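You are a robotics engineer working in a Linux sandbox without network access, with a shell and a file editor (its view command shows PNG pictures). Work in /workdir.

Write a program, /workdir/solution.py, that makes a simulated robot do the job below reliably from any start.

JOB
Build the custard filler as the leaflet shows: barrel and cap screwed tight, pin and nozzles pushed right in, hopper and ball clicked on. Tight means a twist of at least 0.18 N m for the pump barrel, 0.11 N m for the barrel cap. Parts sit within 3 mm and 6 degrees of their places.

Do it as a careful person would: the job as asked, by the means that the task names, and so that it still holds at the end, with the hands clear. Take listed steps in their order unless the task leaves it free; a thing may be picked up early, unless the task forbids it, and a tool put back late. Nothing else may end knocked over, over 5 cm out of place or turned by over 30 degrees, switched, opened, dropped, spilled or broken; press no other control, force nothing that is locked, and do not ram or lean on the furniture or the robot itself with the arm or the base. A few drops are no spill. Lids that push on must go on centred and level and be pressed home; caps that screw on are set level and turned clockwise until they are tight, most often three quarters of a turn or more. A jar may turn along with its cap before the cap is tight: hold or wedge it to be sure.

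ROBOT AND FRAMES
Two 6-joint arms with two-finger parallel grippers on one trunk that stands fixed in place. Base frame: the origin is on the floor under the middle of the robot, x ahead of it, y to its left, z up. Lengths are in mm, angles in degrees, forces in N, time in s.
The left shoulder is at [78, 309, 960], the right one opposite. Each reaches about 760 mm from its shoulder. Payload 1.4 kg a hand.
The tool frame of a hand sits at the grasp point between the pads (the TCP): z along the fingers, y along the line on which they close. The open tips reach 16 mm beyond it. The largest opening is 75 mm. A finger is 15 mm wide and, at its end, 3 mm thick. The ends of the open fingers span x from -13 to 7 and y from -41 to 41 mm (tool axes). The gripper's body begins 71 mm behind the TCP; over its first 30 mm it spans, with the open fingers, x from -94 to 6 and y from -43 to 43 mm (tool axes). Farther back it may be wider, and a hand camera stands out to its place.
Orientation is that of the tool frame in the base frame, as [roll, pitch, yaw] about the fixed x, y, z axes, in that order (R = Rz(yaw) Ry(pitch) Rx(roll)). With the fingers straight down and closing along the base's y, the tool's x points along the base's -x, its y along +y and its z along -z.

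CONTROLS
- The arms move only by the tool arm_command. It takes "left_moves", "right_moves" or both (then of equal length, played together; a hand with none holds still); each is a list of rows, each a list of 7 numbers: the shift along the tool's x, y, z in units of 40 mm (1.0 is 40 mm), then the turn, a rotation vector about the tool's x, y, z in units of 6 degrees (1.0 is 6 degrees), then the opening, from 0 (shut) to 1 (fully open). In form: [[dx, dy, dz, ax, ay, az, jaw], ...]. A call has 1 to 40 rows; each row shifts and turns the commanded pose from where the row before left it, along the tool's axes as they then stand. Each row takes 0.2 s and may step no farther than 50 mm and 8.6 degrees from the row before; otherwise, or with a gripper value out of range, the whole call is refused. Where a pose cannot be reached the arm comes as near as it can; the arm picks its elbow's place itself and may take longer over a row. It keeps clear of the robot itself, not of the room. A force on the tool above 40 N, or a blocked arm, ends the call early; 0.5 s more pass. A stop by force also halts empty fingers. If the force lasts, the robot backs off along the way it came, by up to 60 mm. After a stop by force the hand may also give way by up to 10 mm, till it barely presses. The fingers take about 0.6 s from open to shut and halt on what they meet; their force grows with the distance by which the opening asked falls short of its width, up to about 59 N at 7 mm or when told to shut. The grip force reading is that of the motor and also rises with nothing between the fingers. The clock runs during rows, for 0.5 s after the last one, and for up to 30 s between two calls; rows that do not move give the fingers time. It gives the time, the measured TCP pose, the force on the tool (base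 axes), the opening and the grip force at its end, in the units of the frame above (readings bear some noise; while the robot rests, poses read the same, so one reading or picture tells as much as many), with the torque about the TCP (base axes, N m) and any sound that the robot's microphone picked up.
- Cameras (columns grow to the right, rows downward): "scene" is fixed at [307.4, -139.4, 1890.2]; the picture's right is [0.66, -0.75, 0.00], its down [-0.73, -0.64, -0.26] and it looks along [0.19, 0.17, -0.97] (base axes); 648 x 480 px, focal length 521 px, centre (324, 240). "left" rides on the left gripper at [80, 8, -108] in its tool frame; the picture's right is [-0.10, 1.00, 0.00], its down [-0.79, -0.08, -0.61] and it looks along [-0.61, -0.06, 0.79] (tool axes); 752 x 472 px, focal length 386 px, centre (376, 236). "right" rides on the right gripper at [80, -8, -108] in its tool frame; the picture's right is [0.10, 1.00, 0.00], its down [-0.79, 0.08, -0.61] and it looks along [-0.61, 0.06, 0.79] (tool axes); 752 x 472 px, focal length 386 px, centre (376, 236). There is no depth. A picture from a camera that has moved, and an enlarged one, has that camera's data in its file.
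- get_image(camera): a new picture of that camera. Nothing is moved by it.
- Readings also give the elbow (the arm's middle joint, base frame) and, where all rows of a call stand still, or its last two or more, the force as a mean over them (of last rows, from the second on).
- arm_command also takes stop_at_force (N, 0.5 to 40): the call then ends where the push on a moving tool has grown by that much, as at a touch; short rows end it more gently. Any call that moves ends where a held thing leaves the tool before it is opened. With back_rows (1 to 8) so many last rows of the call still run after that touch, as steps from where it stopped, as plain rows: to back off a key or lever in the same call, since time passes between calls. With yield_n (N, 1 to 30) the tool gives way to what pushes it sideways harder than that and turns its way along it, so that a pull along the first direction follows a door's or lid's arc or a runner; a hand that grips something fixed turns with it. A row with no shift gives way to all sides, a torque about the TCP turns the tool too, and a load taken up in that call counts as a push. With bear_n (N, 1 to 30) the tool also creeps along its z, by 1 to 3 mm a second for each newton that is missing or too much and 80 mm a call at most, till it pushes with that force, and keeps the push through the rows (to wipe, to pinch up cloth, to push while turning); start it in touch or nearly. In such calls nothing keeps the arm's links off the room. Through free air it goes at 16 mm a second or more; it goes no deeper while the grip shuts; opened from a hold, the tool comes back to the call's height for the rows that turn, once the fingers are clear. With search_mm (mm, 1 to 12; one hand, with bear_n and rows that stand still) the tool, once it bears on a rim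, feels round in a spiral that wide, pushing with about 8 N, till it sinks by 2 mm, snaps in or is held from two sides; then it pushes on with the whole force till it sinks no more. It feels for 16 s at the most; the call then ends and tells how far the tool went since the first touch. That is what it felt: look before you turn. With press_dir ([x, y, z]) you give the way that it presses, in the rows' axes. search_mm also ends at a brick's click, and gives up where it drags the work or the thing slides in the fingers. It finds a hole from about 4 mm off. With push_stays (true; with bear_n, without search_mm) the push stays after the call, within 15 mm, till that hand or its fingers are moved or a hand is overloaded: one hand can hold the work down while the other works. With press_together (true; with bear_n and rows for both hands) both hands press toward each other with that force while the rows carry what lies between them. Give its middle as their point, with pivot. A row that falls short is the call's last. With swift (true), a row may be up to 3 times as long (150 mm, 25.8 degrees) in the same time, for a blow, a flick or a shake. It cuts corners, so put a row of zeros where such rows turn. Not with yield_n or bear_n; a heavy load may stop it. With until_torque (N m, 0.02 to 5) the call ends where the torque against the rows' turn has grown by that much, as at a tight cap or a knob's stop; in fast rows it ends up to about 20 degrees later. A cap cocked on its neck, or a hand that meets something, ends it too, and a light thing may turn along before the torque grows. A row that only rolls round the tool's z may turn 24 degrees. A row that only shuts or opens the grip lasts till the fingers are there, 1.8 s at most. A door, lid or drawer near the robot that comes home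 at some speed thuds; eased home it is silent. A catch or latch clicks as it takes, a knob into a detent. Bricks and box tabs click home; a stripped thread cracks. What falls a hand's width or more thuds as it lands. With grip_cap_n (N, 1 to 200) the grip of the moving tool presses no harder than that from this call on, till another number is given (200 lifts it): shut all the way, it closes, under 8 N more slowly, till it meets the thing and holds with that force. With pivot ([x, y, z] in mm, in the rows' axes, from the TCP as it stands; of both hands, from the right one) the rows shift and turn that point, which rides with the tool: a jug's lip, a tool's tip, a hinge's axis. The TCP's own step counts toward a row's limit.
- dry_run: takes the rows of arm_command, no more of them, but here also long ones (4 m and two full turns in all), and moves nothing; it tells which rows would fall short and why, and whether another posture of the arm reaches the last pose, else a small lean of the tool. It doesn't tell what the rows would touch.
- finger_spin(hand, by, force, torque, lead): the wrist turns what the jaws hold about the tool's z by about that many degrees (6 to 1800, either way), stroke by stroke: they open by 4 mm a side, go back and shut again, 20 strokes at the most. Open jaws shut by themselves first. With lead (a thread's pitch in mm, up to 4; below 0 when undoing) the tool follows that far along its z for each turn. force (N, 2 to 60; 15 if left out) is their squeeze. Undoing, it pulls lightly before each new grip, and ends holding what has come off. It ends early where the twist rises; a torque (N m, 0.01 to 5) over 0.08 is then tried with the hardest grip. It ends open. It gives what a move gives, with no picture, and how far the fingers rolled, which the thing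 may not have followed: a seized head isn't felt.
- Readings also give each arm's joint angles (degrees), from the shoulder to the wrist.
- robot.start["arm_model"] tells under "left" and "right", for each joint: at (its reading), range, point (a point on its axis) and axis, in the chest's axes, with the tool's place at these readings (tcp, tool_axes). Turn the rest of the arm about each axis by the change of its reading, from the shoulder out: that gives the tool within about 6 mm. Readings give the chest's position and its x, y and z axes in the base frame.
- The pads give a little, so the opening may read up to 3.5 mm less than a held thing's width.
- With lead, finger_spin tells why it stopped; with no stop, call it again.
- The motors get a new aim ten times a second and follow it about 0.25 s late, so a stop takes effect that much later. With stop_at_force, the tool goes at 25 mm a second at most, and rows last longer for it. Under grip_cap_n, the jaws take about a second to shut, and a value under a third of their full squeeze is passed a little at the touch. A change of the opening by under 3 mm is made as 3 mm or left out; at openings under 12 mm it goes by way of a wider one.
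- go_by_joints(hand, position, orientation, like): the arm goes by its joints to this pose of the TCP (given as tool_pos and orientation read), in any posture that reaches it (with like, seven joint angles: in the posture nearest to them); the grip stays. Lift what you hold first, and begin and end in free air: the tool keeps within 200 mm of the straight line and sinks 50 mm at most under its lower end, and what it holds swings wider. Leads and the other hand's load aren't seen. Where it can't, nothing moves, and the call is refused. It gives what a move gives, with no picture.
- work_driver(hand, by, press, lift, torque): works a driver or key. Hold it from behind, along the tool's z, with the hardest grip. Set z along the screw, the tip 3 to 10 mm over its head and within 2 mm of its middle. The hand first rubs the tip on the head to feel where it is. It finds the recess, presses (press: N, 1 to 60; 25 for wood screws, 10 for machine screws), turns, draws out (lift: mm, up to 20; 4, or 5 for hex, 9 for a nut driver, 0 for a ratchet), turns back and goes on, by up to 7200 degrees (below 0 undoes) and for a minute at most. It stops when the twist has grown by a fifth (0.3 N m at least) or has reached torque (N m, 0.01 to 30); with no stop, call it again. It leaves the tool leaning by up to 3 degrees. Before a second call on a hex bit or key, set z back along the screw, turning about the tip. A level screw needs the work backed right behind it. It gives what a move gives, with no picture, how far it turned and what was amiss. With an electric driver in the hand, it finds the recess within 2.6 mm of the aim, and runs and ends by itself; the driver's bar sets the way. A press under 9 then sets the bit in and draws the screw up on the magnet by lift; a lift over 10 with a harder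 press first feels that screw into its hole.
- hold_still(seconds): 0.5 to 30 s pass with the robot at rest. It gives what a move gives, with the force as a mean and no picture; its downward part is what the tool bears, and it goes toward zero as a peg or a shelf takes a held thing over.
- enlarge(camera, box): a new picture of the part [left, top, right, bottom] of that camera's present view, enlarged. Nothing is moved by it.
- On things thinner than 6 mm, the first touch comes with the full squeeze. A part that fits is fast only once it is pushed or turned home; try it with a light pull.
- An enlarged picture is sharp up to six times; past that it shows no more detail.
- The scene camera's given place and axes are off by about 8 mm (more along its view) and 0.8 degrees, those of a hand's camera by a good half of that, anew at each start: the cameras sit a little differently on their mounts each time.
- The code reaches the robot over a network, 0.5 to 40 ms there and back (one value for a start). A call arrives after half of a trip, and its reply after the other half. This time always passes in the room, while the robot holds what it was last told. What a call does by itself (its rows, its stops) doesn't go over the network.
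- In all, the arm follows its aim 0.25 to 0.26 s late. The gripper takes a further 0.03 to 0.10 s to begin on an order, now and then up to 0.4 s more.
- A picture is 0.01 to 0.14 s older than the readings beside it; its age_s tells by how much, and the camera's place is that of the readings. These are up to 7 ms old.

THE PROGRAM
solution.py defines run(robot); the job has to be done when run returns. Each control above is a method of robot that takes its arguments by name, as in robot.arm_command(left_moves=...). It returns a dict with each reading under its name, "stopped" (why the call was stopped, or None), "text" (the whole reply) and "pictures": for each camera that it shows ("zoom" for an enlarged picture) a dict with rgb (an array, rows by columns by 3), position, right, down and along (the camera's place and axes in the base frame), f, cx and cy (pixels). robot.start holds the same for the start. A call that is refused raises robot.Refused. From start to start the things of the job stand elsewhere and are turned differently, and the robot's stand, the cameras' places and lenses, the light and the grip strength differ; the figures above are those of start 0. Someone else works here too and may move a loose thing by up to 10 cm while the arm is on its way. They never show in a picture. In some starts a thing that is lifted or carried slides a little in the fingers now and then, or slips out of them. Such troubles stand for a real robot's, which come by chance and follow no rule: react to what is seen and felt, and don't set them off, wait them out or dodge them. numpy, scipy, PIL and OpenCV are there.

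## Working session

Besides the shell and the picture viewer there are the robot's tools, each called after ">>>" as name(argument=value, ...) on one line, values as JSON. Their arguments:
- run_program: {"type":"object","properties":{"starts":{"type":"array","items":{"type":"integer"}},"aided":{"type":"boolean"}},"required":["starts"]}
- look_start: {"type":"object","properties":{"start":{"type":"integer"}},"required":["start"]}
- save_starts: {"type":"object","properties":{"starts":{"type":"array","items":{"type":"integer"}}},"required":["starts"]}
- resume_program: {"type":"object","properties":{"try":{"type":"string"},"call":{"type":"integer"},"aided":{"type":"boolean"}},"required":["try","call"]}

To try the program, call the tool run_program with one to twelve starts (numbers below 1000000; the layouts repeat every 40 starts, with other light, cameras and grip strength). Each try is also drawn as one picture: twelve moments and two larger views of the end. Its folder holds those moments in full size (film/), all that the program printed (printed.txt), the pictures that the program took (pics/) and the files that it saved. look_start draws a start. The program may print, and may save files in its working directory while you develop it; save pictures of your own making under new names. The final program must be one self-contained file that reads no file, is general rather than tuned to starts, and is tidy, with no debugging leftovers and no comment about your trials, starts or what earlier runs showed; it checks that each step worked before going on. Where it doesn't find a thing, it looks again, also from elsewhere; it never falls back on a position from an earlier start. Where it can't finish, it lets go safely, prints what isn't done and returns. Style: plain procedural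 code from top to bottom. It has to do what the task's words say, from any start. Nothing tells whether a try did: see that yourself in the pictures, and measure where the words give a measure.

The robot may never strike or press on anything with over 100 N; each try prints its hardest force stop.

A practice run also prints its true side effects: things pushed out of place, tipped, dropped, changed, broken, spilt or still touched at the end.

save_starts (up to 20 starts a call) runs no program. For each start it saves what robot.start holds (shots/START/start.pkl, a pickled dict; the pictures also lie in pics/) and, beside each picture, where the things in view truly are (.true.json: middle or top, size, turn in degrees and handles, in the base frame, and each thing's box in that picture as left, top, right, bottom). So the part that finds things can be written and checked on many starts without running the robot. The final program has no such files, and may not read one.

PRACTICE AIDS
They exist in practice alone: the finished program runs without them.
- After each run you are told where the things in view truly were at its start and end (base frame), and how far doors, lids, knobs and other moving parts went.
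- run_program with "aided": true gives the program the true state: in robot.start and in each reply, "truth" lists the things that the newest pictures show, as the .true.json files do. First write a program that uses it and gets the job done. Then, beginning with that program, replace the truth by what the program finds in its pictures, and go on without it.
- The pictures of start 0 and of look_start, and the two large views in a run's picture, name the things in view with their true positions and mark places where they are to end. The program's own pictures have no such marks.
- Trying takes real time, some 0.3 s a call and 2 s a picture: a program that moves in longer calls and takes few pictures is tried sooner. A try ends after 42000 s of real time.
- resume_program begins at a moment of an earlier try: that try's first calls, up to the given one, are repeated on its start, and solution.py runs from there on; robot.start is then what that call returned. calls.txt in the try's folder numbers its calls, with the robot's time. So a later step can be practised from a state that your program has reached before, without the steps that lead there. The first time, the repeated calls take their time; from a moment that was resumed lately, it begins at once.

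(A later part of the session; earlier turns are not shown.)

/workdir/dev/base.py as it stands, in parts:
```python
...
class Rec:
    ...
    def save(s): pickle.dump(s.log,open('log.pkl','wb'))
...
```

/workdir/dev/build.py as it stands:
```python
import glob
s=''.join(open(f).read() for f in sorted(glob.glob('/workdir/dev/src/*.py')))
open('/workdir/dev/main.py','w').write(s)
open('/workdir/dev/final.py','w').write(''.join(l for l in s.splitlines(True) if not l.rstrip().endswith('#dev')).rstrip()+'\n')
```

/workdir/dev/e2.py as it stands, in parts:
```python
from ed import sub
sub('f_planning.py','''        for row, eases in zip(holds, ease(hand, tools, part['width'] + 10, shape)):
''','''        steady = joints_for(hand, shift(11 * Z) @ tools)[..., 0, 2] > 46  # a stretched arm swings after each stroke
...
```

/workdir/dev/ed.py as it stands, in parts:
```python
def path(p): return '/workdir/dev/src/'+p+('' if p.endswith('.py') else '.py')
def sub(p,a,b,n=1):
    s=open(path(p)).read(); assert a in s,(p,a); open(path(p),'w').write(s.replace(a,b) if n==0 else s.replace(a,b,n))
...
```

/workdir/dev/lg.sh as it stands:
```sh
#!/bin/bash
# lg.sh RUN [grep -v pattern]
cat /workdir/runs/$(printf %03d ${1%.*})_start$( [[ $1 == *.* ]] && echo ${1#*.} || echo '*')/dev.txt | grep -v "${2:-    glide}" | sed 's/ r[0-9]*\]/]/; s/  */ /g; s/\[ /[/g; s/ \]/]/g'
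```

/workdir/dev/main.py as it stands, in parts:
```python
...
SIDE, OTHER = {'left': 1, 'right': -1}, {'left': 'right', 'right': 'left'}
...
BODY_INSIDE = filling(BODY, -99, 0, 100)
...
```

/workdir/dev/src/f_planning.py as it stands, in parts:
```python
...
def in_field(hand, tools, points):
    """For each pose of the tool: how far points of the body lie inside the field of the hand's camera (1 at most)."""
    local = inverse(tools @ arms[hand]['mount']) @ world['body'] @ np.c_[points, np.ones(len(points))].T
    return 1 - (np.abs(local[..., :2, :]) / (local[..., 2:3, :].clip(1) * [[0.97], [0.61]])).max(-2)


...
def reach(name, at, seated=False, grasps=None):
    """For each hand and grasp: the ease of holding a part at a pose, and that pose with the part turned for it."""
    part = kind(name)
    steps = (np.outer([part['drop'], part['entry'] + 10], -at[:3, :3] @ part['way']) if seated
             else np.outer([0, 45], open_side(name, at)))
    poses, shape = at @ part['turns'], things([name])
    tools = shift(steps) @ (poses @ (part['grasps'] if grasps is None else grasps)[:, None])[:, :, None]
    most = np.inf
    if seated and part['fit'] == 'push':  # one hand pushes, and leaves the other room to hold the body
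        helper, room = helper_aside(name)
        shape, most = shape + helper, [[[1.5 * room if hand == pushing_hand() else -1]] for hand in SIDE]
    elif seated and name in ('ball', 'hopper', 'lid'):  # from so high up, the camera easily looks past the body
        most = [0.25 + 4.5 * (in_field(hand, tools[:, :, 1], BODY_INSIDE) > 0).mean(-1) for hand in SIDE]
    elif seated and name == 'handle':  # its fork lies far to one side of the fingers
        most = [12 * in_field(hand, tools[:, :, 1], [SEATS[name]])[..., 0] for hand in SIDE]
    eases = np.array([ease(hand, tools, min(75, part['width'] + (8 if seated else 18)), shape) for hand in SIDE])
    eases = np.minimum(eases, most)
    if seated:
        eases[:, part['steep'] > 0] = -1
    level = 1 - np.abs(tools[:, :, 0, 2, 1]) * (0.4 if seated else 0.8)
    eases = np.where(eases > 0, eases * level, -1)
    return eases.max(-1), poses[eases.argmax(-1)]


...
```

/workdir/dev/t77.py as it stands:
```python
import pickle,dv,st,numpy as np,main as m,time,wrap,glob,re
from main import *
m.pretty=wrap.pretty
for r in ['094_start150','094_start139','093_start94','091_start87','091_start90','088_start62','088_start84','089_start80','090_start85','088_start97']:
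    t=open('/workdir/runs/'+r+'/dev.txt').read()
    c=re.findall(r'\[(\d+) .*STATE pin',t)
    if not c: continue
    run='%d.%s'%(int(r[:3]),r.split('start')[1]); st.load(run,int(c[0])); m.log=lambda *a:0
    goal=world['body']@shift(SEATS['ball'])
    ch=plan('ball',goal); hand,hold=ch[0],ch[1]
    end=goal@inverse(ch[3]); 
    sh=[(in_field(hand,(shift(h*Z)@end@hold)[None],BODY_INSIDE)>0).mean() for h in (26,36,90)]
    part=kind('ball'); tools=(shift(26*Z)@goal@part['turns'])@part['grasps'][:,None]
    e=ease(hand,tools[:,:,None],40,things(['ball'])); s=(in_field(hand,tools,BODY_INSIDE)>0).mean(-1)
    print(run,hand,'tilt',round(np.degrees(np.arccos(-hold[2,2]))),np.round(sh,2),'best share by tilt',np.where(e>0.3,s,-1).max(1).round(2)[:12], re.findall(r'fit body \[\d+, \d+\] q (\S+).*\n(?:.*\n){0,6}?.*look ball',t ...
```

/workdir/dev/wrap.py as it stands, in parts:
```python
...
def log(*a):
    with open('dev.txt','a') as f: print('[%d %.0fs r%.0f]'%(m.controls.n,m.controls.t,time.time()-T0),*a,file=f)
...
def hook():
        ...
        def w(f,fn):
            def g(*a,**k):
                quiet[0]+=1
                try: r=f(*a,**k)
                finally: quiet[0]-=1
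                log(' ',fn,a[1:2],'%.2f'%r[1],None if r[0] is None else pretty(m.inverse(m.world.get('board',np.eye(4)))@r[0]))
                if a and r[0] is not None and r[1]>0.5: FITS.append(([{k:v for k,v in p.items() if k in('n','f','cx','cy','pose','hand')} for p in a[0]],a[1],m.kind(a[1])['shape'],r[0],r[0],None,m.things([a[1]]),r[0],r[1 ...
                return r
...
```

```bash
cd /workdir/dev; python3 - <<'EOF'
from ed import sub
sub('f_planning.py',"""        most = [0.25 + 4.5 * (in_field(hand, tools[:, :, 1], BODY_INSIDE) > 0).mean(-1) for hand in SIDE]
""","""        shares = np.array([in_field(hand, tools[:, :, 1], BODY_INSIDE) > 0 for hand in SIDE]).mean(-1)
        most = 0.25 + (2.5 if name == 'ball' else 4.5) * shares
""")
EOF
python3 build.py; sed -i "s/    print(run,hand,'tilt'.*/    print(run,hand,'tilt',round(np.degrees(np.arccos(-hold[2,2]))),np.round(sh,2),joints_for(hand,end@hold).round(),joints_for(hand,ch[2]@hold).round(),ch[4] is None)/" t77.py; python3 t77.py; python3 go.py - 0 "m.get_ready(); save('ready'); log('BOARD',pretty(world['board']),arms['left']['offsets'].round(1),arms['right']['offsets'].round(1)); put_in('ring 1'); truth('ring 1'); stand_back()"
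```

```text
94.150 left tilt 34 [0.14 0.09 0.  ] [  1.  25.  77.  69. 123.  74.] [10. 62. 65. 20. 91.  2.] True
94.139 right tilt 42 [0.36 0.28 0.06] [ 25.  31.  73.  40.  67. -28.] [  4.  35. 122. -19.  88.  -2.] True
93.94 right tilt 38 [0.31 0.28 0.05] [ 11.  33.  68.  46.  71. -26.] [-10.  46.  98.  -2.  91.   1.] True
91.87 right tilt 38 [0.35 0.29 0.06] [  9.  27.  78.  40.  75. -20.] [-13.  43. 104.  -4.  90.   0.] True
91.90 right tilt 30 [0.42 0.34 0.14] [19. 28. 74. 49. 88. -2.] [ -9.  38. 109.   3.  90.  -0.] True
88.62 right tilt 22 [0.58 0.54 0.33] [-19.   3. 104.  51.  92.   3.] [-68.  24. 130.   6.  79. -27.] True
88.84 right tilt 22 [0.63 0.59 0.41] [-24.   0. 106.  52.  93.   5.] [-68.  23. 131.   8. 102.  32.] True
89.80 right tilt 42 [0.36 0.31 0.06] [ 20.  33.  71.  38.  72. -20.] [ -1.  40. 112. -14.  90.   0.] True
90.85 right tilt 42 [0.28 0.22 0.03] [ 21.  34.  70.  36.  77. -14.] [ -0.  41. 110. -14.  92.   2.] True
```

>>> run_program(starts=[134], aided=true)

```text
start 134: the program ran to its end; ended at 41 s after 17 calls; force stops 0; side effects: none; picture: runs/095_start134/film.png
truly, at the start (base frame, mm): filler body middle [514.0, -51.0, 855.0], turned -89.0 degrees; valve cone middle [423.0, 194.0, 764.0], turned -89.0 degrees; seal ring middle [419.0, 354.0, 763.0], turned -89.0 degrees; valve cone middle [424.0, 134.0, 764.0], turned -89.0 degrees; seal ring middle [421.0, 269.0, 763.0], turned -89.0 degrees; return spring middle [569.0, -243.0, 767.0], turned -89.0 degrees; piston middle [514.0, 166.0, 788.0], turned -89.0 degrees; dose collar middle [570.0, -313.0, 759.0], turned -89.0 degrees; pump handle middle [658.0, -421.0, 776.0], turned -89.0 degrees; pivot pin middle [475.0, -400.0, 772.0],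 turned -89.0 degrees; drip catcher middle [654.0, -271.0, 761.0], turned -89.0 degrees; filling nozzle middle [469.0, -255.0, 772.0], turned -89.0 degrees; filling nozzle middle [471.0, -325.0, 772.0], turned -89.0 degrees; hopper top middle [623.0, 189.0, 767.0], turned -89.0 degrees; pump barrel middle [509.0, 346.0, 789.0], turned -89.0 degrees; barrel cap middle [511.0, 256.0, 761.0], turned -89.0 degrees
truly, at the end (base frame, mm): filler body middle [514.0, -51.0, 855.0], turned -89.0 degrees; valve cone middle [423.0, 194.0, 764.0], turned -89.0 degrees; seal ring middle [419.0, 354.0, 763.0], turned -89.0 degrees; valve cone middle [424.0, 134.0, 764.0], turned -89.0 degrees; seal ring middle [421.0, 269.0, 763.0], turned -89.0 degrees; return spring middle [569.0, -243.0, 767.0], turned -89.0 degrees; piston middle [514.0, 166.0, 788.0], turned -89.0 degrees; dose collar middle [570.0, -313.0, 759.0], turned -89.0 degrees; pump handle middle [658.0, -421.0, 776.0], turned -89.0 degrees; pivot pin middle [475.0, -400.0, 772.0], turned -89.0 degrees; drip catcher middle [654.0, -271.0, 761.0], turned -89.0 degrees; filling nozzle middle [469.0, -255.0, 772.0], turned -89.0 degrees; filling nozzle middle [471.0, -325.0, 772.0], turned -89.0 degrees; hopper top middle [623.0, 189.0, 767.0], turned -89.0 degrees; pump barrel middle [509.0, 346.0, 789.0], turned -89.0 degrees; barrel cap middle [511.0, 256.0, 761.0], turned -89.0 degrees
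kind(a[1])['shape'],r[0],r[0],None,m.things([a[1]]),r[0],r[1]))
                                                                          ^^^^^^^
AttributeError: 'str' object has no attribute 'items'
```

```bash
cd /workdir/dev; python3 - <<'EOF'
from ed import sub
sub('f_planning.py',"most = 0.25 + (2.5 if name == 'ball' else 4.5) * shares","most = 3.5 * shares - 0.27 if name == 'ball' else 4.5 * shares + 0.25")
s=open('wrap.py').read().replace("if a and r[0] is not None and r[1]>0.5","if fn=='search' and r[0] is not None and r[1]>0.5").replace("log(' ',fn,a[1:2],","log(' ',fn,a[-2:-1] or a,"); open('wrap.py','w').write(s)
EOF
python3 build.py; python3 t77.py; python3 go.py - 0 "m.get_ready(); save('ready'); log('BOARD',pretty(world['board']),arms['left']['offsets'].round(1),arms['right']['offsets'].round(1)); put_in('ring 1'); truth('ring 1'); stand_back()"
```

```text
94.150 left tilt 30 [0.24 0.21 0.02] [ -0.  26.  75.  71. 119.  73.] [10. 65. 55. 29. 91.  2.] True
94.139 right tilt 38 [0.37 0.32 0.08] [ 27.  32.  71.  42.  77. -17.] [  4.  36. 117. -11.  88.  -2.] True
93.94 right tilt 38 [0.36 0.32 0.08] [ 10.  35.  65.  49.  68. -32.] [-10.  46.  98.  -2.  91.   1.] True
91.87 right tilt 38 [0.38 0.36 0.12] [  8.  28.  76.  43.  71. -26.] [-13.  43. 104.  -4.  90.   0.] True
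91.90 right tilt 30 [0.42 0.34 0.14] [19. 28. 74. 49. 88. -2.] [ -9.  38. 109.   3.  90.  -0.] True
88.62 right tilt 22 [0.58 0.54 0.33] [-19.   3. 104.  51.  92.   3.] [-68.  24. 130.   6.  79. -27.] True
88.84 right tilt 22 [0.63 0.59 0.41] [-24.   0. 106.  52.  93.   5.] [-68.  23. 131.   8. 102.  32.] True
89.80 right tilt 42 [0.36 0.31 0.06] [ 20.  33.  71.  38.  72. -20.] [ -1.  40. 112. -14.  90.   0.] True
90.85 right tilt 42 [0.34 0.28 0.05] [ 20.  35.  67.  39.  73. -20.] [ -0.  41. 110. -14.  92.   2.] True
```

>>> run_program(starts=[134], aided=true)

```text
start 134: the program ran to its end; ended at 271 s after 185 calls; force stops 0; side effects: none; picture: runs/096_start134/film.png
truly, at the start (base frame, mm): filler body middle [514.0, -51.0, 855.0], turned -89.0 degrees; valve cone middle [423.0, 194.0, 764.0], turned -89.0 degrees; seal ring middle [419.0, 354.0, 763.0], turned -89.0 degrees; valve cone middle [424.0, 134.0, 764.0], turned -89.0 degrees; seal ring middle [421.0, 269.0, 763.0], turned -89.0 degrees; return spring middle [569.0, -243.0, 767.0], turned -89.0 degrees; piston middle [514.0, 166.0, 788.0], turned -89.0 degrees; dose collar middle [570.0, -313.0, 759.0], turned -89.0 degrees; pump handle middle [658.0, -421.0, 776.0], turned -89.0 degrees; pivot pin middle [475.0, -400.0, 772.0], turned -89.0 degrees; drip catcher middle [654.0, -271.0, 761.0], turned -89.0 degrees; filling nozzle middle [469.0, -255.0, 772.0], turned -89.0 degrees; filling nozzle middle [471.0, -325.0, 772.0], turned -89.0 degrees; hopper top middle [623.0, 189.0, 767.0], turned -89.0 degrees; pump barrel middle [509.0, 346.0, 789.0], turned -89.0 degrees; barrel cap middle [511.0, 256.0, 761.0], turned -89.0 degrees
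truly, at the end (base frame, mm): filler body middle [514.0, -51.0, 855.0], turned -89.0 degrees; valve cone middle [423.0, 194.0, 764.0], turned -89.0 degrees; seal ring middle [419.0, 354.0, 763.0], turned -89.0 degrees; valve cone middle [424.0, 134.0, 764.0], turned -89.0 degrees; seal ring middle [557.0, 33.0, 818.0], turned -151.0 degrees; return spring middle [569.0, -243.0, 767.0], turned -89.0 degrees; piston middle [514.0, 166.0, 788.0], turned -89.0 degrees; dose collar middle [570.0, -313.0, 759.0], turned -89.0 degrees; pump handle middle [658.0, -421.0, 776.0], turned -89.0 degrees; pivot pin middle [476.0, -400.0, 772.0], turned -89.0 degrees; drip catcher middle [654.0, -271.0, 761.0], turned -89.0 degrees; filling nozzle middle [469.0, -255.0, 772.0], turned -89.0 degrees; filling nozzle middle [471.0, -325.0, 772.0], turned -89.0 degrees; hopper top middle [623.0, 189.0, 767.0], turned -89.0 degrees; pump barrel middle [509.0, 346.0, 789.0], turned -89.0 degrees; barrel cap middle [511.0, 256.0, 761.0], turned -89.0 degrees
```

```bash
cd /workdir/dev; ./lg.sh 96.134 cat | grep -v "runup\|trim\|glide" | cut -c1-150 | head -70
```

```text
[4 2s] find_body ('scene',) 0.22 [297.3 -647.2 720.6 0. 0. -66.4]
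[8 11s] find_body ('scene',) 0.20 [209.3 -646.8 797.3 0. 0. 112.9]
[12 22s] find_body ('scene',) 0.17 [654.7 -606.9 752.3 0. 0. -65.8]
[17 31s] find_body ('left',) 0.69 [575.5 -43.8 760.6 0. 0. -88.3]
[24 53s] fit body [24] q 0.70 d [9.3 -10.7 1.3 2.4 -0.8 0.7]
[24 53s] fit body [24] q 0.71 d [0. 0. -0. 0. -0. -0.]
[29 59s] fit body [29] q 0.67 d [-0.3 1.1 2.6 0.4 -0.3 -0.]
[29 59s] fit body [29] q 0.67 d [-0. -0.1 0.1 0. -0. 0.]
[34 67s] fit body [34] q 0.67 d [0.6 -0.5 -2.2 -0.1 0.2 -0.1]
[34 67s] fit body [34] q 0.67 d [-0. -0. 0. -0. -0. -0.]
[39 73s] fit body [39] q 0.68 d [-0.2 0.8 -0.3 0. -0.2 -0.1]
[39 73s] fit body [39] q 0.68 d [-0. -0. -0. 0. -0. -0.]
[44 79s] fit body [44] q 0.63 d [0.4 -0.7 -3.2 0.1 -0.1 -0.2]
[44 79s] fit body [44] q 0.64 d [-0.3 -0.2 0.2 -0.1 0.1 0.]
[54 92s] fit body [54] q 0.61 d [-0.3 -3.8 -3.5 -0.3 0.3 0.]
[54 92s] fit body [54] q 0.61 d [0.2 0.1 -0.1 -0. 0.1 0.]
[54 92s] fit other [24, 29, 34, 39, 44, 49, 54] q 0.81 d [-0.5 0.2 -2.5 0.1 0.2 0.]
[60 102s] fit body [60] q 0.69 d [-12.4 0.3 12.9 1. 0.1 1.4]
[60 102s] fit body [60] q 0.69 d [-0. 0.1 -0. 0. -0. -0.]
[65 109s] fit body [65] q 0.64 d [2.5 -1.7 0.4 0.7 -0.4 0.1]
[65 109s] fit body [65] q 0.64 d [0.1 -0.1 0. 0. 0. 0.]
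[70 114s] fit body [70] q 0.66 d [0.5 -0.1 4. 1.2 0.5 -0.4]
[70 114s] fit body [70] q 0.65 d [0.1 -0.1 0.1 0. 0. -0.]
[75 123s] fit body [75] q 0.68 d [1.1 3. -1.3 -1. -1. -0.5]
[75 123s] fit body [75] q 0.68 d [-0. 0. 0.1 -0. -0. 0.]
[80 130s] fit body [80] q 0.61 d [-0.5 -0.3 -2.2 -0.1 -0.5 0.1]
[80 130s] fit body [80] q 0.62 d [0. -0.1 0.1 -0.1 -0.1 -0.1]
[90 143s] fit body [90] q 0.64 d [-0.9 -0.8 -3.5 0.4 -0.1 -0.1]
[90 143s] fit body [90] q 0.64 d [-0.1 0.1 -0. -0. -0. -0.]
[90 143s] fit other [60, 65, 70, 75, 80, 85, 90] q 0.80 d [4.7 1.2 -1.5 -0. 0. -0.6]
[90 143s] search ('hopper',) 0.80 [-387.9 68. -2.6 0. 0. -0.]
[90 143s] search ('lid',) 0.81 [-236.9 69. -2.8 0. 0. -0.]
[90 143s] search ('tray',) 0.90 [226.3 89.9 -1. 0. 0. 0.5]
[90 143s] search ('handle',) 0.84 [318.9 86.5 15.9 0. 0. 0.4]
[90 143s] search ('cap',) 0.92 [-306.6 -44. -2.6 0. 0. -0.]
[90 143s] search ('ball',) 0.83 [343.2 4.6 -1.3 0. 0. -0.]
[90 143s] search ('ring 1',) 0.92 [-322.7 -129.9 6.3 0. 0. -0.]
[90 143s] search ('ring 2',) 0.84 [-408.6 -129.9 5.6 0. 0. -0.]
[90 143s] search ('collar',) 0.85 [266.3 4.1 -0.7 0. 0. -0.]
[90 143s] search ('cone 1',) 0.93 [-187. -135.5 -0.3 0. 0. -0.]
[90 143s] search ('cone 2',) 0.86 [-2.476e+02 -1.358e+02 2.000e-01 0.000e+00 0.000e+00 -0.000e+00]
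[90 143s] search ('pin',) 0.76 [351.5 -105.6 19.8 0. 0. -0.5]
[90 143s] search ('nozzle 1',) 0.77 [277.4 -78.6 19.7 0. 0. -0.7]
[90 143s] search ('nozzle 2',) 0.75 [206.2 -77.6 20. 0. 0. -1.7]
[90 143s] search ('piston',) 0.87 [-217. -42.9 -0.3 0. 0. -0.]
[90 143s] search ('spring',) 0.76 [196.8 3.8 -0.7 0. 0. -0.]
[90 143s] search ('barrel',) 0.69 [-398.4 -41.4 -3.3 0. 0. -0.]
[90 143s] STATE ready
[90 143s] BOARD [557.8 -49.1 744. 0. 0. -89.] [-1.2 1.2 -0.1 1.3 -2. -1.6] [-0.2 0.1 1. 0.1 0.4 1.6]
[90 143s] grasp ring 1 left tilt 34 3.23 True
[95 176s] fit ring [95] q 0.72 d [-8.9 1.4 1.5 0.3 0.3 0.]
[99 180s] fit ring [99] q 0.72 d [-0.2 -0.3 0.2 0.3 0.2 0.]
[101 182s] pick miss [1.9 2.6 0.7 -0.5 0. 0.3]
[103 185s] gap 4.7 for 6 [0.2 1.3 1. -0.2 -0.4 0.2]
[106 188s] fit ring [106] q 0.14 d [-0. -0. 0. 0. -0. 0.]
[106 188s] fit ring [106] q 0.80 d [-1.3 0.7 0.8 0.9 2.1 -0.9]
[106 188s] pinch ring 1 [0.5 -0.9 -1.]
[110 193s] fit body [109] q 0.65 d [-6.8 2.1 0.3 -0.1 0.2 0.6]
[110 193s] fit body [109, 110] q 0.64 d [-0. 0.1 0. 0.1 -0.1 -0.]
[110 193s] fit ring [110] q 0.13 d [-0. 0. -0. 0. -0. 0.]
[110 193s] fit ring [110] q 0.79 d [0.7 0.1 0.5 -2.2 -1.1 1.7]
[110 193s] look ring 1 [-9.9 -42.3 62.9 2.7 1.9 -0.6] verr [-0.3 0.9 0.6]
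[116 199s] fit body [115] q 0.68 d [2.8 -2.9 -0. -0. -0. -0.1]
[116 199s] fit body [115, 116] q 0.66 d [-0. 0.4 -0.3 -0.3 -0.1 -0.2]
[116 199s] fit ring [116] q 0.55 d [0. 0. -0. 0. 0. 0.]
[116 199s] fit ring [116] q 0.78 d [0. 0.4 -0. -0.1 -0. 0.1]
[116 199s] look ring 1 [-1.4 1.9 31.6 4.3 7.1 0.2] verr [-0.2 0.2 0.2]
[121 203s] fit body [120] q 0.68 d [0.3 -0.1 0.3 0.2 0. 0.1]
[121 203s] fit body [120, 121] q 0.66 d [-0. 0.2 -0.1 -0.1 -0. -0.1]
[121 203s] fit ring [121] q 0.55 d [0. 0. -0. 0. -0. 0.]
```

```bash
cd /workdir/dev; cp -r src src_v24; python3 build.py; awk 'length>120' final.py; grep -c "log(\|#dev\|truth\|save(" final.py; cp final.py ../solution.py; python3 -c "import sys; sys.path.insert(0,'/workdir'); import solution; print('ok')"; wc -l ../solution.py; head -30 ../solution.py
```

```text
1
ok
2243 ../solution.py
"""Builds the custard filler of the leaflet.

The hand cameras find each part by laying a model's edges on the picture. The same fit, with the part in the
fingers and its seat in one view, steers it in, and afterwards tells whether it is home.

Lengths are in mm, angles in degrees, forces in N and torques in N m. Poses are 4 x 4 matrices. The body's frame
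has its origin on the board under the post, x toward the pump, y away from the nozzles and z up.
"""
import heapq
import itertools

import cv2
import numpy as np
from scipy.optimize import least_squares
from scipy.spatial import ConvexHull
from scipy.spatial.transform import Rotation


class Trouble(Exception):
    """Something did not go as planned."""


# ---------------------------------------------------------------- poses

X, Y, Z = np.eye(3)


def pose(rotation, position):
    result = np.zeros(np.broadcast_shapes(np.shape(rotation)[:-2], np.shape(position)[:-1]) + (4, 4))
    result[..., :3, :3], result[..., :3, 3], result[..., 3, 3] = rotation, position, 1
```

>>> run_program(starts=[32,33,34,35])

```text
start 32: the program ran to its end; ended at 1588 s after 1321 calls; force stops 0; side effects: none; picture: runs/097_start32/film.png
truly, at the start (base frame, mm): filler body middle [519.0, 44.0, 855.0], turned -91.0 degrees; valve cone middle [437.0, 292.0, 764.0], turned -91.0 degrees; seal ring middle [438.0, 452.0, 763.0], turned -91.0 degrees; valve cone middle [436.0, 232.0, 764.0], turned -91.0 degrees; seal ring middle [437.0, 367.0, 763.0], turned -91.0 degrees; return spring middle [567.0, -149.0, 767.0], turned -91.0 degrees; piston middle [526.0, 261.0, 788.0], turned -91.0 degrees; dose collar middle [566.0, -219.0, 759.0], turned -91.0 degrees; pump handle middle [650.0, -331.0, 776.0], turned -91.0 degrees; pivot pin middle [468.0, -303.0, 772.0], turned -91.0 degrees; drip catcher middle [652.0, -180.0, 761.0], turned -91.0 degrees; filling nozzle middle [467.0, -158.0, 772.0], turned -91.0 degrees; filling nozzle middle [466.0, -228.0, 772.0], turned -91.0 degrees; hopper top middle [637.0, 280.0, 767.0], turned -91.0 degrees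; pump barrel middle [528.0, 441.0, 789.0], turned -91.0 degrees; barrel cap middle [527.0, 351.0, 761.0], turned -91.0 degrees
truly, at the end (base frame, mm): filler body middle [521.0, 44.0, 855.0], turned -91.0 degrees; valve cone middle [565.0, -24.0, 834.0], turned -42.0 degrees; seal ring middle [565.0, -24.0, 818.0], turned -85.0 degrees; return spring middle [567.0, -24.0, 849.0], turned -76.0 degrees; piston middle [566.0, -24.0, 900.0], turned -102.0 degrees; dose collar middle [566.0, -24.0, 912.0], turned -126.0 degrees; pump handle middle [566.0, -14.0, 953.0], turned -91.0 degrees; pivot pin middle [563.0, 45.0, 945.0], turned -91.0 degrees; drip catcher middle [474.0, -12.0, 773.0], turned -90.0 degrees; filling nozzle middle [492.0, 11.0, 796.0], turned -91.0 degrees; filling nozzle middle [491.0, -39.0, 796.0], turned -90.0 degrees; hopper top middle [567.0, 127.0, 938.0], turned -120.0 degrees; pump barrel middle [566.0, -24.0, 859.0], turned -112.0 degrees; barrel cap middle [566.0, -24.0, 896.0], turned -107.0 degrees; ball grip middle [565.0, -74.0, 968.0], turned -43.0 degrees; custard hopper middle [567.0, 126.0, 876.0], turned -136.0 degrees
The custard filler is built.

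start 33: the program ran to its end; ended at 1682 s after 1377 calls; force stops 0; side effects: none; picture: runs/097_start33/film.png
truly, at the start (base frame, mm): filler body middle [511.0, 41.0, 855.0], turned -90.0 degrees; valve cone middle [424.0, 288.0, 764.0], turned -90.0 degrees; seal ring middle [423.0, 448.0, 763.0], turned -90.0 degrees; valve cone middle [425.0, 228.0, 764.0], turned -90.0 degrees; seal ring middle [424.0, 363.0, 763.0], turned -90.0 degrees; return spring middle [562.0, -151.0, 767.0], turned -90.0 degrees; piston middle [515.0, 259.0, 788.0], turned -90.0 degrees; dose collar middle [563.0, -221.0, 759.0], turned -90.0 degrees; pump handle middle [649.0, -331.0, 776.0], turned -90.0 degrees; pivot pin middle [466.0, -307.0, 772.0], turned -90.0 degrees; drip catcher middle [648.0, -180.0, 761.0], turned -90.0 degrees; filling nozzle middle [462.0, -162.0, 772.0], turned -90.0 degrees; filling nozzle middle [463.0, -232.0, 772.0], turned -90.0 degrees; hopper top middle [624.0, 280.0, 767.0], turned -90.0 degrees; pump barrel middle [513.0, 439.0, 789.0], turned -90.0 degrees; barrel cap middle [514.0, 349.0, 761.0], turned -90.0 degrees
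truly, at the end (base frame, mm): filler body middle [514.0, 41.0, 855.0], turned -90.0 degrees; valve cone middle [560.0, -25.0, 834.0], turned -145.0 degrees; seal ring middle [560.0, -26.0, 818.0], turned -163.0 degrees; return spring middle [562.0, -26.0, 849.0], turned -71.0 degrees; piston middle [561.0, -26.0, 900.0], turned -99.0 degrees; dose collar middle [560.0, -26.0, 912.0], turned -126.0 degrees; pump handle middle [561.0, -14.0, 953.0], turned -88.0 degrees; pivot pin middle [556.0, 44.0, 945.0], turned -88.0 degrees; drip catcher middle [469.0, -16.0, 773.0], turned -89.0 degrees; filling nozzle middle [486.0, 8.0, 796.0], turned -90.0 degrees; filling nozzle middle [486.0, -42.0, 796.0], turned -89.0 degrees; hopper top middle [559.0, 124.0, 938.0], turned -119.0 degrees; pump barrel middle [560.0, -26.0, 859.0], turned -100.0 degrees; barrel cap middle [560.0, -26.0, 896.0], turned -104.0 degrees; ball grip middle [562.0, -74.0, 968.0], turned -41.0 degrees; custard hopper middle [559.0, 124.0, 876.0], turned -136.0 degrees
The custard filler is built.

start 34: the program ran to its end; ended at 1717 s after 1336 calls; force stops 0; side effects: none; picture: runs/097_start34/film.png
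truly, at the start (base frame, mm): filler body middle [515.0, 40.0, 855.0], turned -90.0 degrees; valve cone middle [428.0, 287.0, 764.0], turned -90.0 degrees; seal ring middle [427.0, 447.0, 763.0], turned -90.0 degrees; valve cone middle [429.0, 227.0, 764.0], turned -90.0 degrees; seal ring middle [428.0, 362.0, 763.0], turned -90.0 degrees; return spring middle [566.0, -152.0, 767.0], turned -90.0 degrees; piston middle [518.0, 257.0, 788.0], turned -90.0 degrees; dose collar middle [567.0, -222.0, 759.0], turned -90.0 degrees; pump handle middle [653.0, -332.0, 776.0], turned -90.0 degrees; pivot pin middle [470.0, -308.0, 772.0], turned -90.0 degrees; drip catcher middle [652.0, -182.0, 761.0], turned -90.0 degrees; filling nozzle middle [466.0, -163.0, 772.0], turned -90.0 degrees; filling nozzle middle [467.0, -233.0, 772.0], turned -90.0 degrees; hopper top middle [628.0, 278.0, 767.0], turned -90.0 degrees; pump barrel middle [517.0, 437.0, 789.0], turned -90.0 degrees; barrel cap middle [518.0, 347.0, 761.0], turned -90.0 degrees
truly, at the end (base frame, mm): filler body middle [519.0, 40.0, 855.0], turned -89.0 degrees; valve cone middle [564.0, -26.0, 834.0], turned -144.0 degrees; seal ring middle [564.0, -27.0, 818.0], turned -178.0 degrees; seal ring middle [562.0, 123.0, 818.0], turned -125.0 degrees; return spring middle [565.0, -26.0, 849.0], turned -77.0 degrees; piston middle [565.0, -27.0, 900.0], turned -106.0 degrees; dose collar middle [565.0, -28.0, 912.0], turned -126.0 degrees; pump handle middle [565.0, -16.0, 953.0], turned -89.0 degrees; pivot pin middle [561.0, 43.0, 945.0], turned -89.0 degrees; drip catcher middle [474.0, -17.0, 773.0], turned -89.0 degrees; filling nozzle middle [491.0, -43.0, 796.0], turned -89.0 degrees; filling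 nozzle middle [490.0, 7.0, 796.0], turned -89.0 degrees; hopper top middle [564.0, 123.0, 938.0], turned -107.0 degrees; pump barrel middle [564.0, -27.0, 859.0], turned -94.0 degrees; barrel cap middle [564.0, -27.0, 896.0], turned -105.0 degrees; ball grip middle [566.0, -76.0, 968.0], turned -41.0 degrees
The custard filler is built.

start 35: the program ran to its end; ended at 1696 s after 1368 calls; force stops 0; side effects: none; picture: runs/097_start35/film.png
truly, at the start (base frame, mm): filler body middle [512.0, 39.0, 855.0], turned -90.0 degrees; valve cone middle [426.0, 286.0, 764.0], turned -90.0 degrees; seal ring middle [426.0, 446.0, 763.0], turned -90.0 degrees; valve cone middle [426.0, 226.0, 764.0], turned -90.0 degrees; seal ring middle [426.0, 361.0, 763.0], turned -90.0 degrees; return spring middle [563.0, -153.0, 767.0], turned -90.0 degrees; piston middle [516.0, 257.0, 788.0], turned -90.0 degrees; dose collar middle [563.0, -223.0, 759.0], turned -90.0 degrees; pump handle middle [648.0, -333.0, 776.0], turned -90.0 degrees; pivot pin middle [466.0, -308.0, 772.0], turned -90.0 degrees; drip catcher middle [648.0, -183.0, 761.0], turned -90.0 degrees; filling nozzle middle [463.0, -163.0, 772.0], turned -90.0 degrees; filling nozzle middle [463.0, -233.0, 772.0], turned -90.0 degrees; hopper top middle [626.0, 277.0, 767.0], turned -90.0 degrees; pump barrel middle [516.0, 437.0, 789.0], turned -90.0 degrees; barrel cap middle [516.0, 347.0, 761.0], turned -90.0 degrees
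truly, at the end (base frame, mm): filler body middle [515.0, 39.0, 855.0], turned -90.0 degrees; valve cone middle [560.0, -28.0, 834.0], turned -31.0 degrees; seal ring middle [560.0, -28.0, 818.0], turned -172.0 degrees; return spring middle [561.0, -28.0, 849.0], turned -76.0 degrees; piston middle [561.0, -28.0, 900.0], turned -109.0 degrees; dose collar middle [561.0, -28.0, 912.0], turned -132.0 degrees; pump handle middle [561.0, -17.0, 953.0], turned -90.0 degrees; pivot pin middle [557.0, 42.0, 945.0], turned -90.0 degrees; drip catcher middle [470.0, -18.0, 773.0], turned -90.0 degrees; filling nozzle middle [486.0, 7.0, 796.0], turned -90.0 degrees; filling nozzle middle [487.0, -44.0, 796.0], turned -89.0 degrees; hopper top middle [560.0, 122.0, 938.0], turned -108.0 degrees; pump barrel middle [561.0, -28.0, 859.0], turned -93.0 degrees; barrel cap middle [561.0, -28.0, 896.0], turned -104.0 degrees; ball grip middle [561.0, -77.0, 968.0], turned -36.0 degrees; custard hopper middle [560.0, 122.0, 876.0], turned -130.0 degrees
The custard filler is built.
```

```bash
cd /workdir/dev; ls ../runs/097_start34; cat > ver.py <<'EOF'
import sys,glob,json,re,numpy as np
for r in sorted(glob.glob('/workdir/runs/%s_*'%sys.argv[1])):
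    print(r.split('/')[-1], open(r+'/printed.txt').read().strip()[-200:], [f.split('/')[-1] for f in glob.glob(r+'/*') if not f.endswith(('pics','film'))])
EOF
python3 ver.py 097; grep -n "log(\|#dev\|truth\|save(" final.py
```

```text
calls.txt
film
film.png
pics
printed.txt
solution.py
097_start32 The custard filler is built. ['calls.txt', 'solution.py', 'printed.txt', 'film.png']
097_start33 The custard filler is built. ['calls.txt', 'solution.py', 'printed.txt', 'film.png']
097_start34 The custard filler is built. ['calls.txt', 'solution.py', 'printed.txt', 'film.png']
097_start35 The custard filler is built. ['calls.txt', 'solution.py', 'printed.txt', 'film.png']
465:        red, green, blue = np.log(cv2.GaussianBlur(picture['rgb'].astype('f4'), (0, 0), 1.2) + 12).transpose(2, 0, 1)
```

View /workdir/runs/097_start34/film.png

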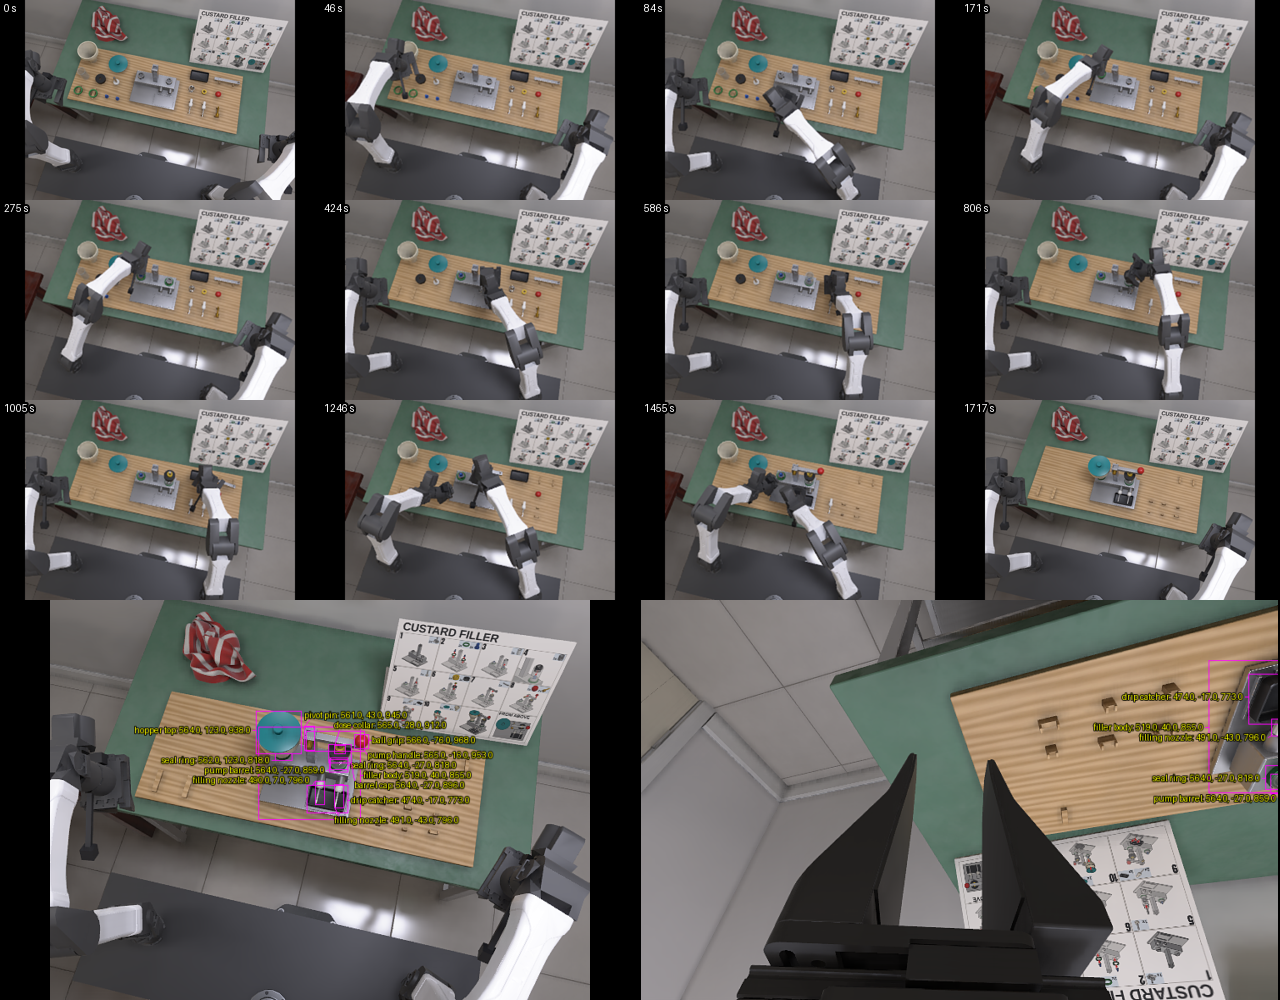

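>>> run_program(starts=[36,37,38,39])

```text
start 36: the program ran to its end; ended at 1608 s after 1299 calls; force stops 0; side effects: none; picture: runs/098_start36/film.png
truly, at the start (base frame, mm): filler body middle [463.0, -20.0, 855.0], turned -92.0 degrees; valve cone middle [384.0, 230.0, 764.0], turned -92.0 degrees; seal ring middle [389.0, 390.0, 763.0], turned -92.0 degrees; valve cone middle [383.0, 170.0, 764.0], turned -92.0 degrees; seal ring middle [386.0, 305.0, 763.0], turned -92.0 degrees; return spring middle [508.0, -213.0, 767.0], turned -92.0 degrees; piston middle [474.0, 198.0, 788.0], turned -92.0 degrees; dose collar middle [506.0, -283.0, 759.0], turned -92.0 degrees; pump handle middle [588.0, -396.0, 776.0], turned -92.0 degrees; pivot pin middle [407.0, -366.0, 772.0], turned -92.0 degrees; drip catcher middle [592.0, -246.0, 761.0], turned -92.0 degrees; filling nozzle middle [408.0, -221.0, 772.0], turned -92.0 degrees; filling nozzle middle [406.0, -291.0, 772.0], turned -92.0 degrees; hopper top middle [584.0, 215.0, 767.0], turned -92.0 degrees; pump barrel middle [478.0, 378.0, 789.0], turned -92.0 degrees; barrel cap middle [476.0, 288.0, 761.0], turned -92.0 degrees
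truly, at the end (base frame, mm): filler body middle [467.0, -20.0, 855.0], turned -91.0 degrees; seal ring middle [510.0, -88.0, 818.0], turned -65.0 degrees; valve cone middle [510.0, -88.0, 834.0], turned -133.0 degrees; return spring middle [510.0, -88.0, 849.0], turned -61.0 degrees; piston middle [510.0, -88.0, 900.0], turned -122.0 degrees; dose collar middle [510.0, -88.0, 912.0], turned -72.0 degrees; pump handle middle [511.0, -76.0, 953.0], turned -91.0 degrees; pivot pin middle [508.0, -18.0, 945.0], turned -91.0 degrees; drip catcher middle [419.0, -76.0, 773.0], turned -91.0 degrees; filling nozzle middle [436.0, -101.0, 796.0], turned -91.0 degrees; filling nozzle middle [437.0, -51.0, 796.0], turned -91.0 degrees; hopper top middle [514.0, 62.0, 938.0], turned -103.0 degrees; pump barrel middle [510.0, -88.0, 859.0], turned -77.0 degrees; barrel cap middle [510.0, -88.0, 896.0], turned -93.0 degrees; ball grip middle [510.0, -136.0, 968.0], turned -60.0 degrees; custard hopper middle [513.0, 62.0, 876.0], turned -125.0 degrees
The custard filler is built.

start 37: the program ran to its end; ended at 1653 s after 1290 calls; force stops 0; side effects: none; picture: runs/098_start37/film.png
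truly, at the start (base frame, mm): filler body middle [501.0, 31.0, 855.0], turned -91.0 degrees; valve cone middle [420.0, 280.0, 764.0], turned -91.0 degrees; seal ring middle [422.0, 440.0, 763.0], turned -91.0 degrees; valve cone middle [419.0, 220.0, 764.0], turned -91.0 degrees; seal ring middle [421.0, 355.0, 763.0], turned -91.0 degrees; return spring middle [548.0, -162.0, 767.0], turned -91.0 degrees; piston middle [509.0, 249.0, 788.0], turned -91.0 degrees; dose collar middle [547.0, -232.0, 759.0], turned -91.0 degrees; pump handle middle [630.0, -344.0, 776.0], turned -91.0 degrees; pivot pin middle [448.0, -315.0, 772.0], turned -91.0 degrees; drip catcher middle [632.0, -193.0, 761.0], turned -91.0 degrees; filling nozzle middle [448.0, -170.0, 772.0], turned -91.0 degrees; filling nozzle middle [447.0, -240.0, 772.0], turned -91.0 degrees; hopper top middle [620.0, 267.0, 767.0], turned -91.0 degrees; pump barrel middle [512.0, 429.0, 789.0], turned -91.0 degrees; barrel cap middle [511.0, 339.0, 761.0], turned -91.0 degrees
truly, at the end (base frame, mm): filler body middle [504.0, 31.0, 855.0], turned -91.0 degrees; seal ring middle [548.0, -36.0, 818.0], turned -179.0 degrees; valve cone middle [549.0, -36.0, 834.0], turned -121.0 degrees; seal ring middle [550.0, 113.0, 818.0], turned -124.0 degrees; return spring middle [549.0, -36.0, 849.0], turned -78.0 degrees; piston middle [547.0, -37.0, 900.0], turned -106.0 degrees; dose collar middle [548.0, -37.0, 912.0], turned -128.0 degrees; pump handle middle [548.0, -26.0, 953.0], turned -91.0 degrees; pivot pin middle [546.0, 33.0, 945.0], turned -91.0 degrees; drip catcher middle [457.0, -25.0, 773.0], turned -91.0 degrees; filling nozzle middle [473.0, -51.0, 796.0], turned -91.0 degrees; filling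 nozzle middle [474.0, -1.0, 796.0], turned -91.0 degrees; hopper top middle [550.0, 112.0, 938.0], turned -115.0 degrees; pump barrel middle [548.0, -37.0, 859.0], turned -97.0 degrees; barrel cap middle [548.0, -37.0, 896.0], turned -109.0 degrees; ball grip middle [547.0, -85.0, 968.0], turned -37.0 degrees
The custard filler is built.

start 38: the program ran to its end; ended at 1711 s after 1380 calls; force stops 0; side effects: none; picture: runs/098_start38/film.png
truly, at the start (base frame, mm): filler body middle [509.0, 48.0, 855.0], turned -89.0 degrees; valve cone middle [421.0, 295.0, 764.0], turned -89.0 degrees; seal ring middle [419.0, 455.0, 763.0], turned -89.0 degrees; valve cone middle [422.0, 235.0, 764.0], turned -89.0 degrees; seal ring middle [420.0, 370.0, 763.0], turned -89.0 degrees; return spring middle [562.0, -143.0, 767.0], turned -89.0 degrees; piston middle [512.0, 266.0, 788.0], turned -89.0 degrees; dose collar middle [563.0, -213.0, 759.0], turned -89.0 degrees; pump handle middle [649.0, -323.0, 776.0], turned -89.0 degrees; pivot pin middle [467.0, -300.0, 772.0], turned -89.0 degrees; drip catcher middle [647.0, -172.0, 761.0], turned -89.0 degrees; filling nozzle middle [462.0, -155.0, 772.0], turned -89.0 degrees; filling nozzle middle [463.0, -225.0, 772.0], turned -89.0 degrees; hopper top middle [621.0, 287.0, 767.0], turned -89.0 degrees; pump barrel middle [509.0, 446.0, 789.0], turned -89.0 degrees; barrel cap middle [510.0, 356.0, 761.0], turned -89.0 degrees
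truly, at the end (base frame, mm): filler body middle [513.0, 49.0, 855.0], turned -89.0 degrees; seal ring middle [560.0, -18.0, 818.0], turned -167.0 degrees; valve cone middle [559.0, -18.0, 834.0], turned -53.0 degrees; return spring middle [557.0, -19.0, 849.0], turned -73.0 degrees; piston middle [559.0, -18.0, 900.0], turned -107.0 degrees; dose collar middle [559.0, -18.0, 912.0], turned -125.0 degrees; pump handle middle [558.0, -6.0, 953.0], turned -89.0 degrees; pivot pin middle [554.0, 52.0, 945.0], turned -89.0 degrees; drip catcher middle [468.0, -10.0, 773.0], turned -89.0 degrees; filling nozzle middle [484.0, -34.0, 796.0], turned -89.0 degrees; filling nozzle middle [485.0, 16.0, 796.0], turned -89.0 degrees; hopper top middle [558.0, 132.0, 938.0], turned -107.0 degrees; pump barrel middle [559.0, -18.0, 859.0], turned -99.0 degrees; barrel cap middle [559.0, -18.0, 896.0], turned -104.0 degrees; ball grip middle [559.0, -66.0, 968.0], turned -35.0 degrees; custard hopper middle [557.0, 132.0, 876.0], turned -127.0 degrees
The custard filler is built.

start 39: the program ran to its end; ended at 1712 s after 1401 calls; force stops 0; side effects: none; picture: runs/098_start39/film.png
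truly, at the start (base frame, mm): filler body middle [464.0, -10.0, 855.0], turned -91.0 degrees; valve cone middle [383.0, 239.0, 764.0], turned -91.0 degrees; seal ring middle [385.0, 399.0, 763.0], turned -91.0 degrees; valve cone middle [382.0, 179.0, 764.0], turned -91.0 degrees; seal ring middle [384.0, 314.0, 763.0], turned -91.0 degrees; return spring middle [512.0, -203.0, 767.0], turned -91.0 degrees; piston middle [472.0, 207.0, 788.0], turned -91.0 degrees; dose collar middle [511.0, -273.0, 759.0], turned -91.0 degrees; pump handle middle [594.0, -385.0, 776.0], turned -91.0 degrees; pivot pin middle [413.0, -357.0, 772.0], turned -91.0 degrees; drip catcher middle [596.0, -234.0, 761.0], turned -91.0 degrees; filling nozzle middle [412.0, -212.0, 772.0], turned -91.0 degrees; filling nozzle middle [411.0, -282.0, 772.0], turned -91.0 degrees; hopper top middle [583.0, 226.0, 767.0], turned -91.0 degrees; pump barrel middle [475.0, 387.0, 789.0], turned -91.0 degrees; barrel cap middle [474.0, 297.0, 761.0], turned -91.0 degrees
truly, at the end (base frame, mm): filler body middle [467.0, -10.0, 855.0], turned -91.0 degrees; valve cone middle [512.0, -77.0, 834.0], turned -145.0 degrees; seal ring middle [512.0, -77.0, 818.0], turned -62.0 degrees; return spring middle [510.0, -78.0, 849.0], turned -76.0 degrees; piston middle [512.0, -79.0, 900.0], turned -113.0 degrees; dose collar middle [512.0, -78.0, 912.0], turned -82.0 degrees; pump handle middle [511.0, -67.0, 953.0], turned -91.0 degrees; pivot pin middle [509.0, -8.0, 945.0], turned -91.0 degrees; drip catcher middle [421.0, -66.0, 773.0], turned -91.0 degrees; filling nozzle middle [437.0, -92.0, 796.0], turned -91.0 degrees; filling nozzle middle [438.0, -42.0, 796.0], turned -91.0 degrees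; hopper top middle [515.0, 72.0, 938.0], turned -114.0 degrees; pump barrel middle [512.0, -78.0, 859.0], turned -86.0 degrees; barrel cap middle [512.0, -78.0, 896.0], turned -118.0 degrees; ball grip middle [510.0, -126.0, 968.0], turned -31.0 degrees; custard hopper middle [514.0, 72.0, 876.0], turned -135.0 degrees
The custard filler is built.
```

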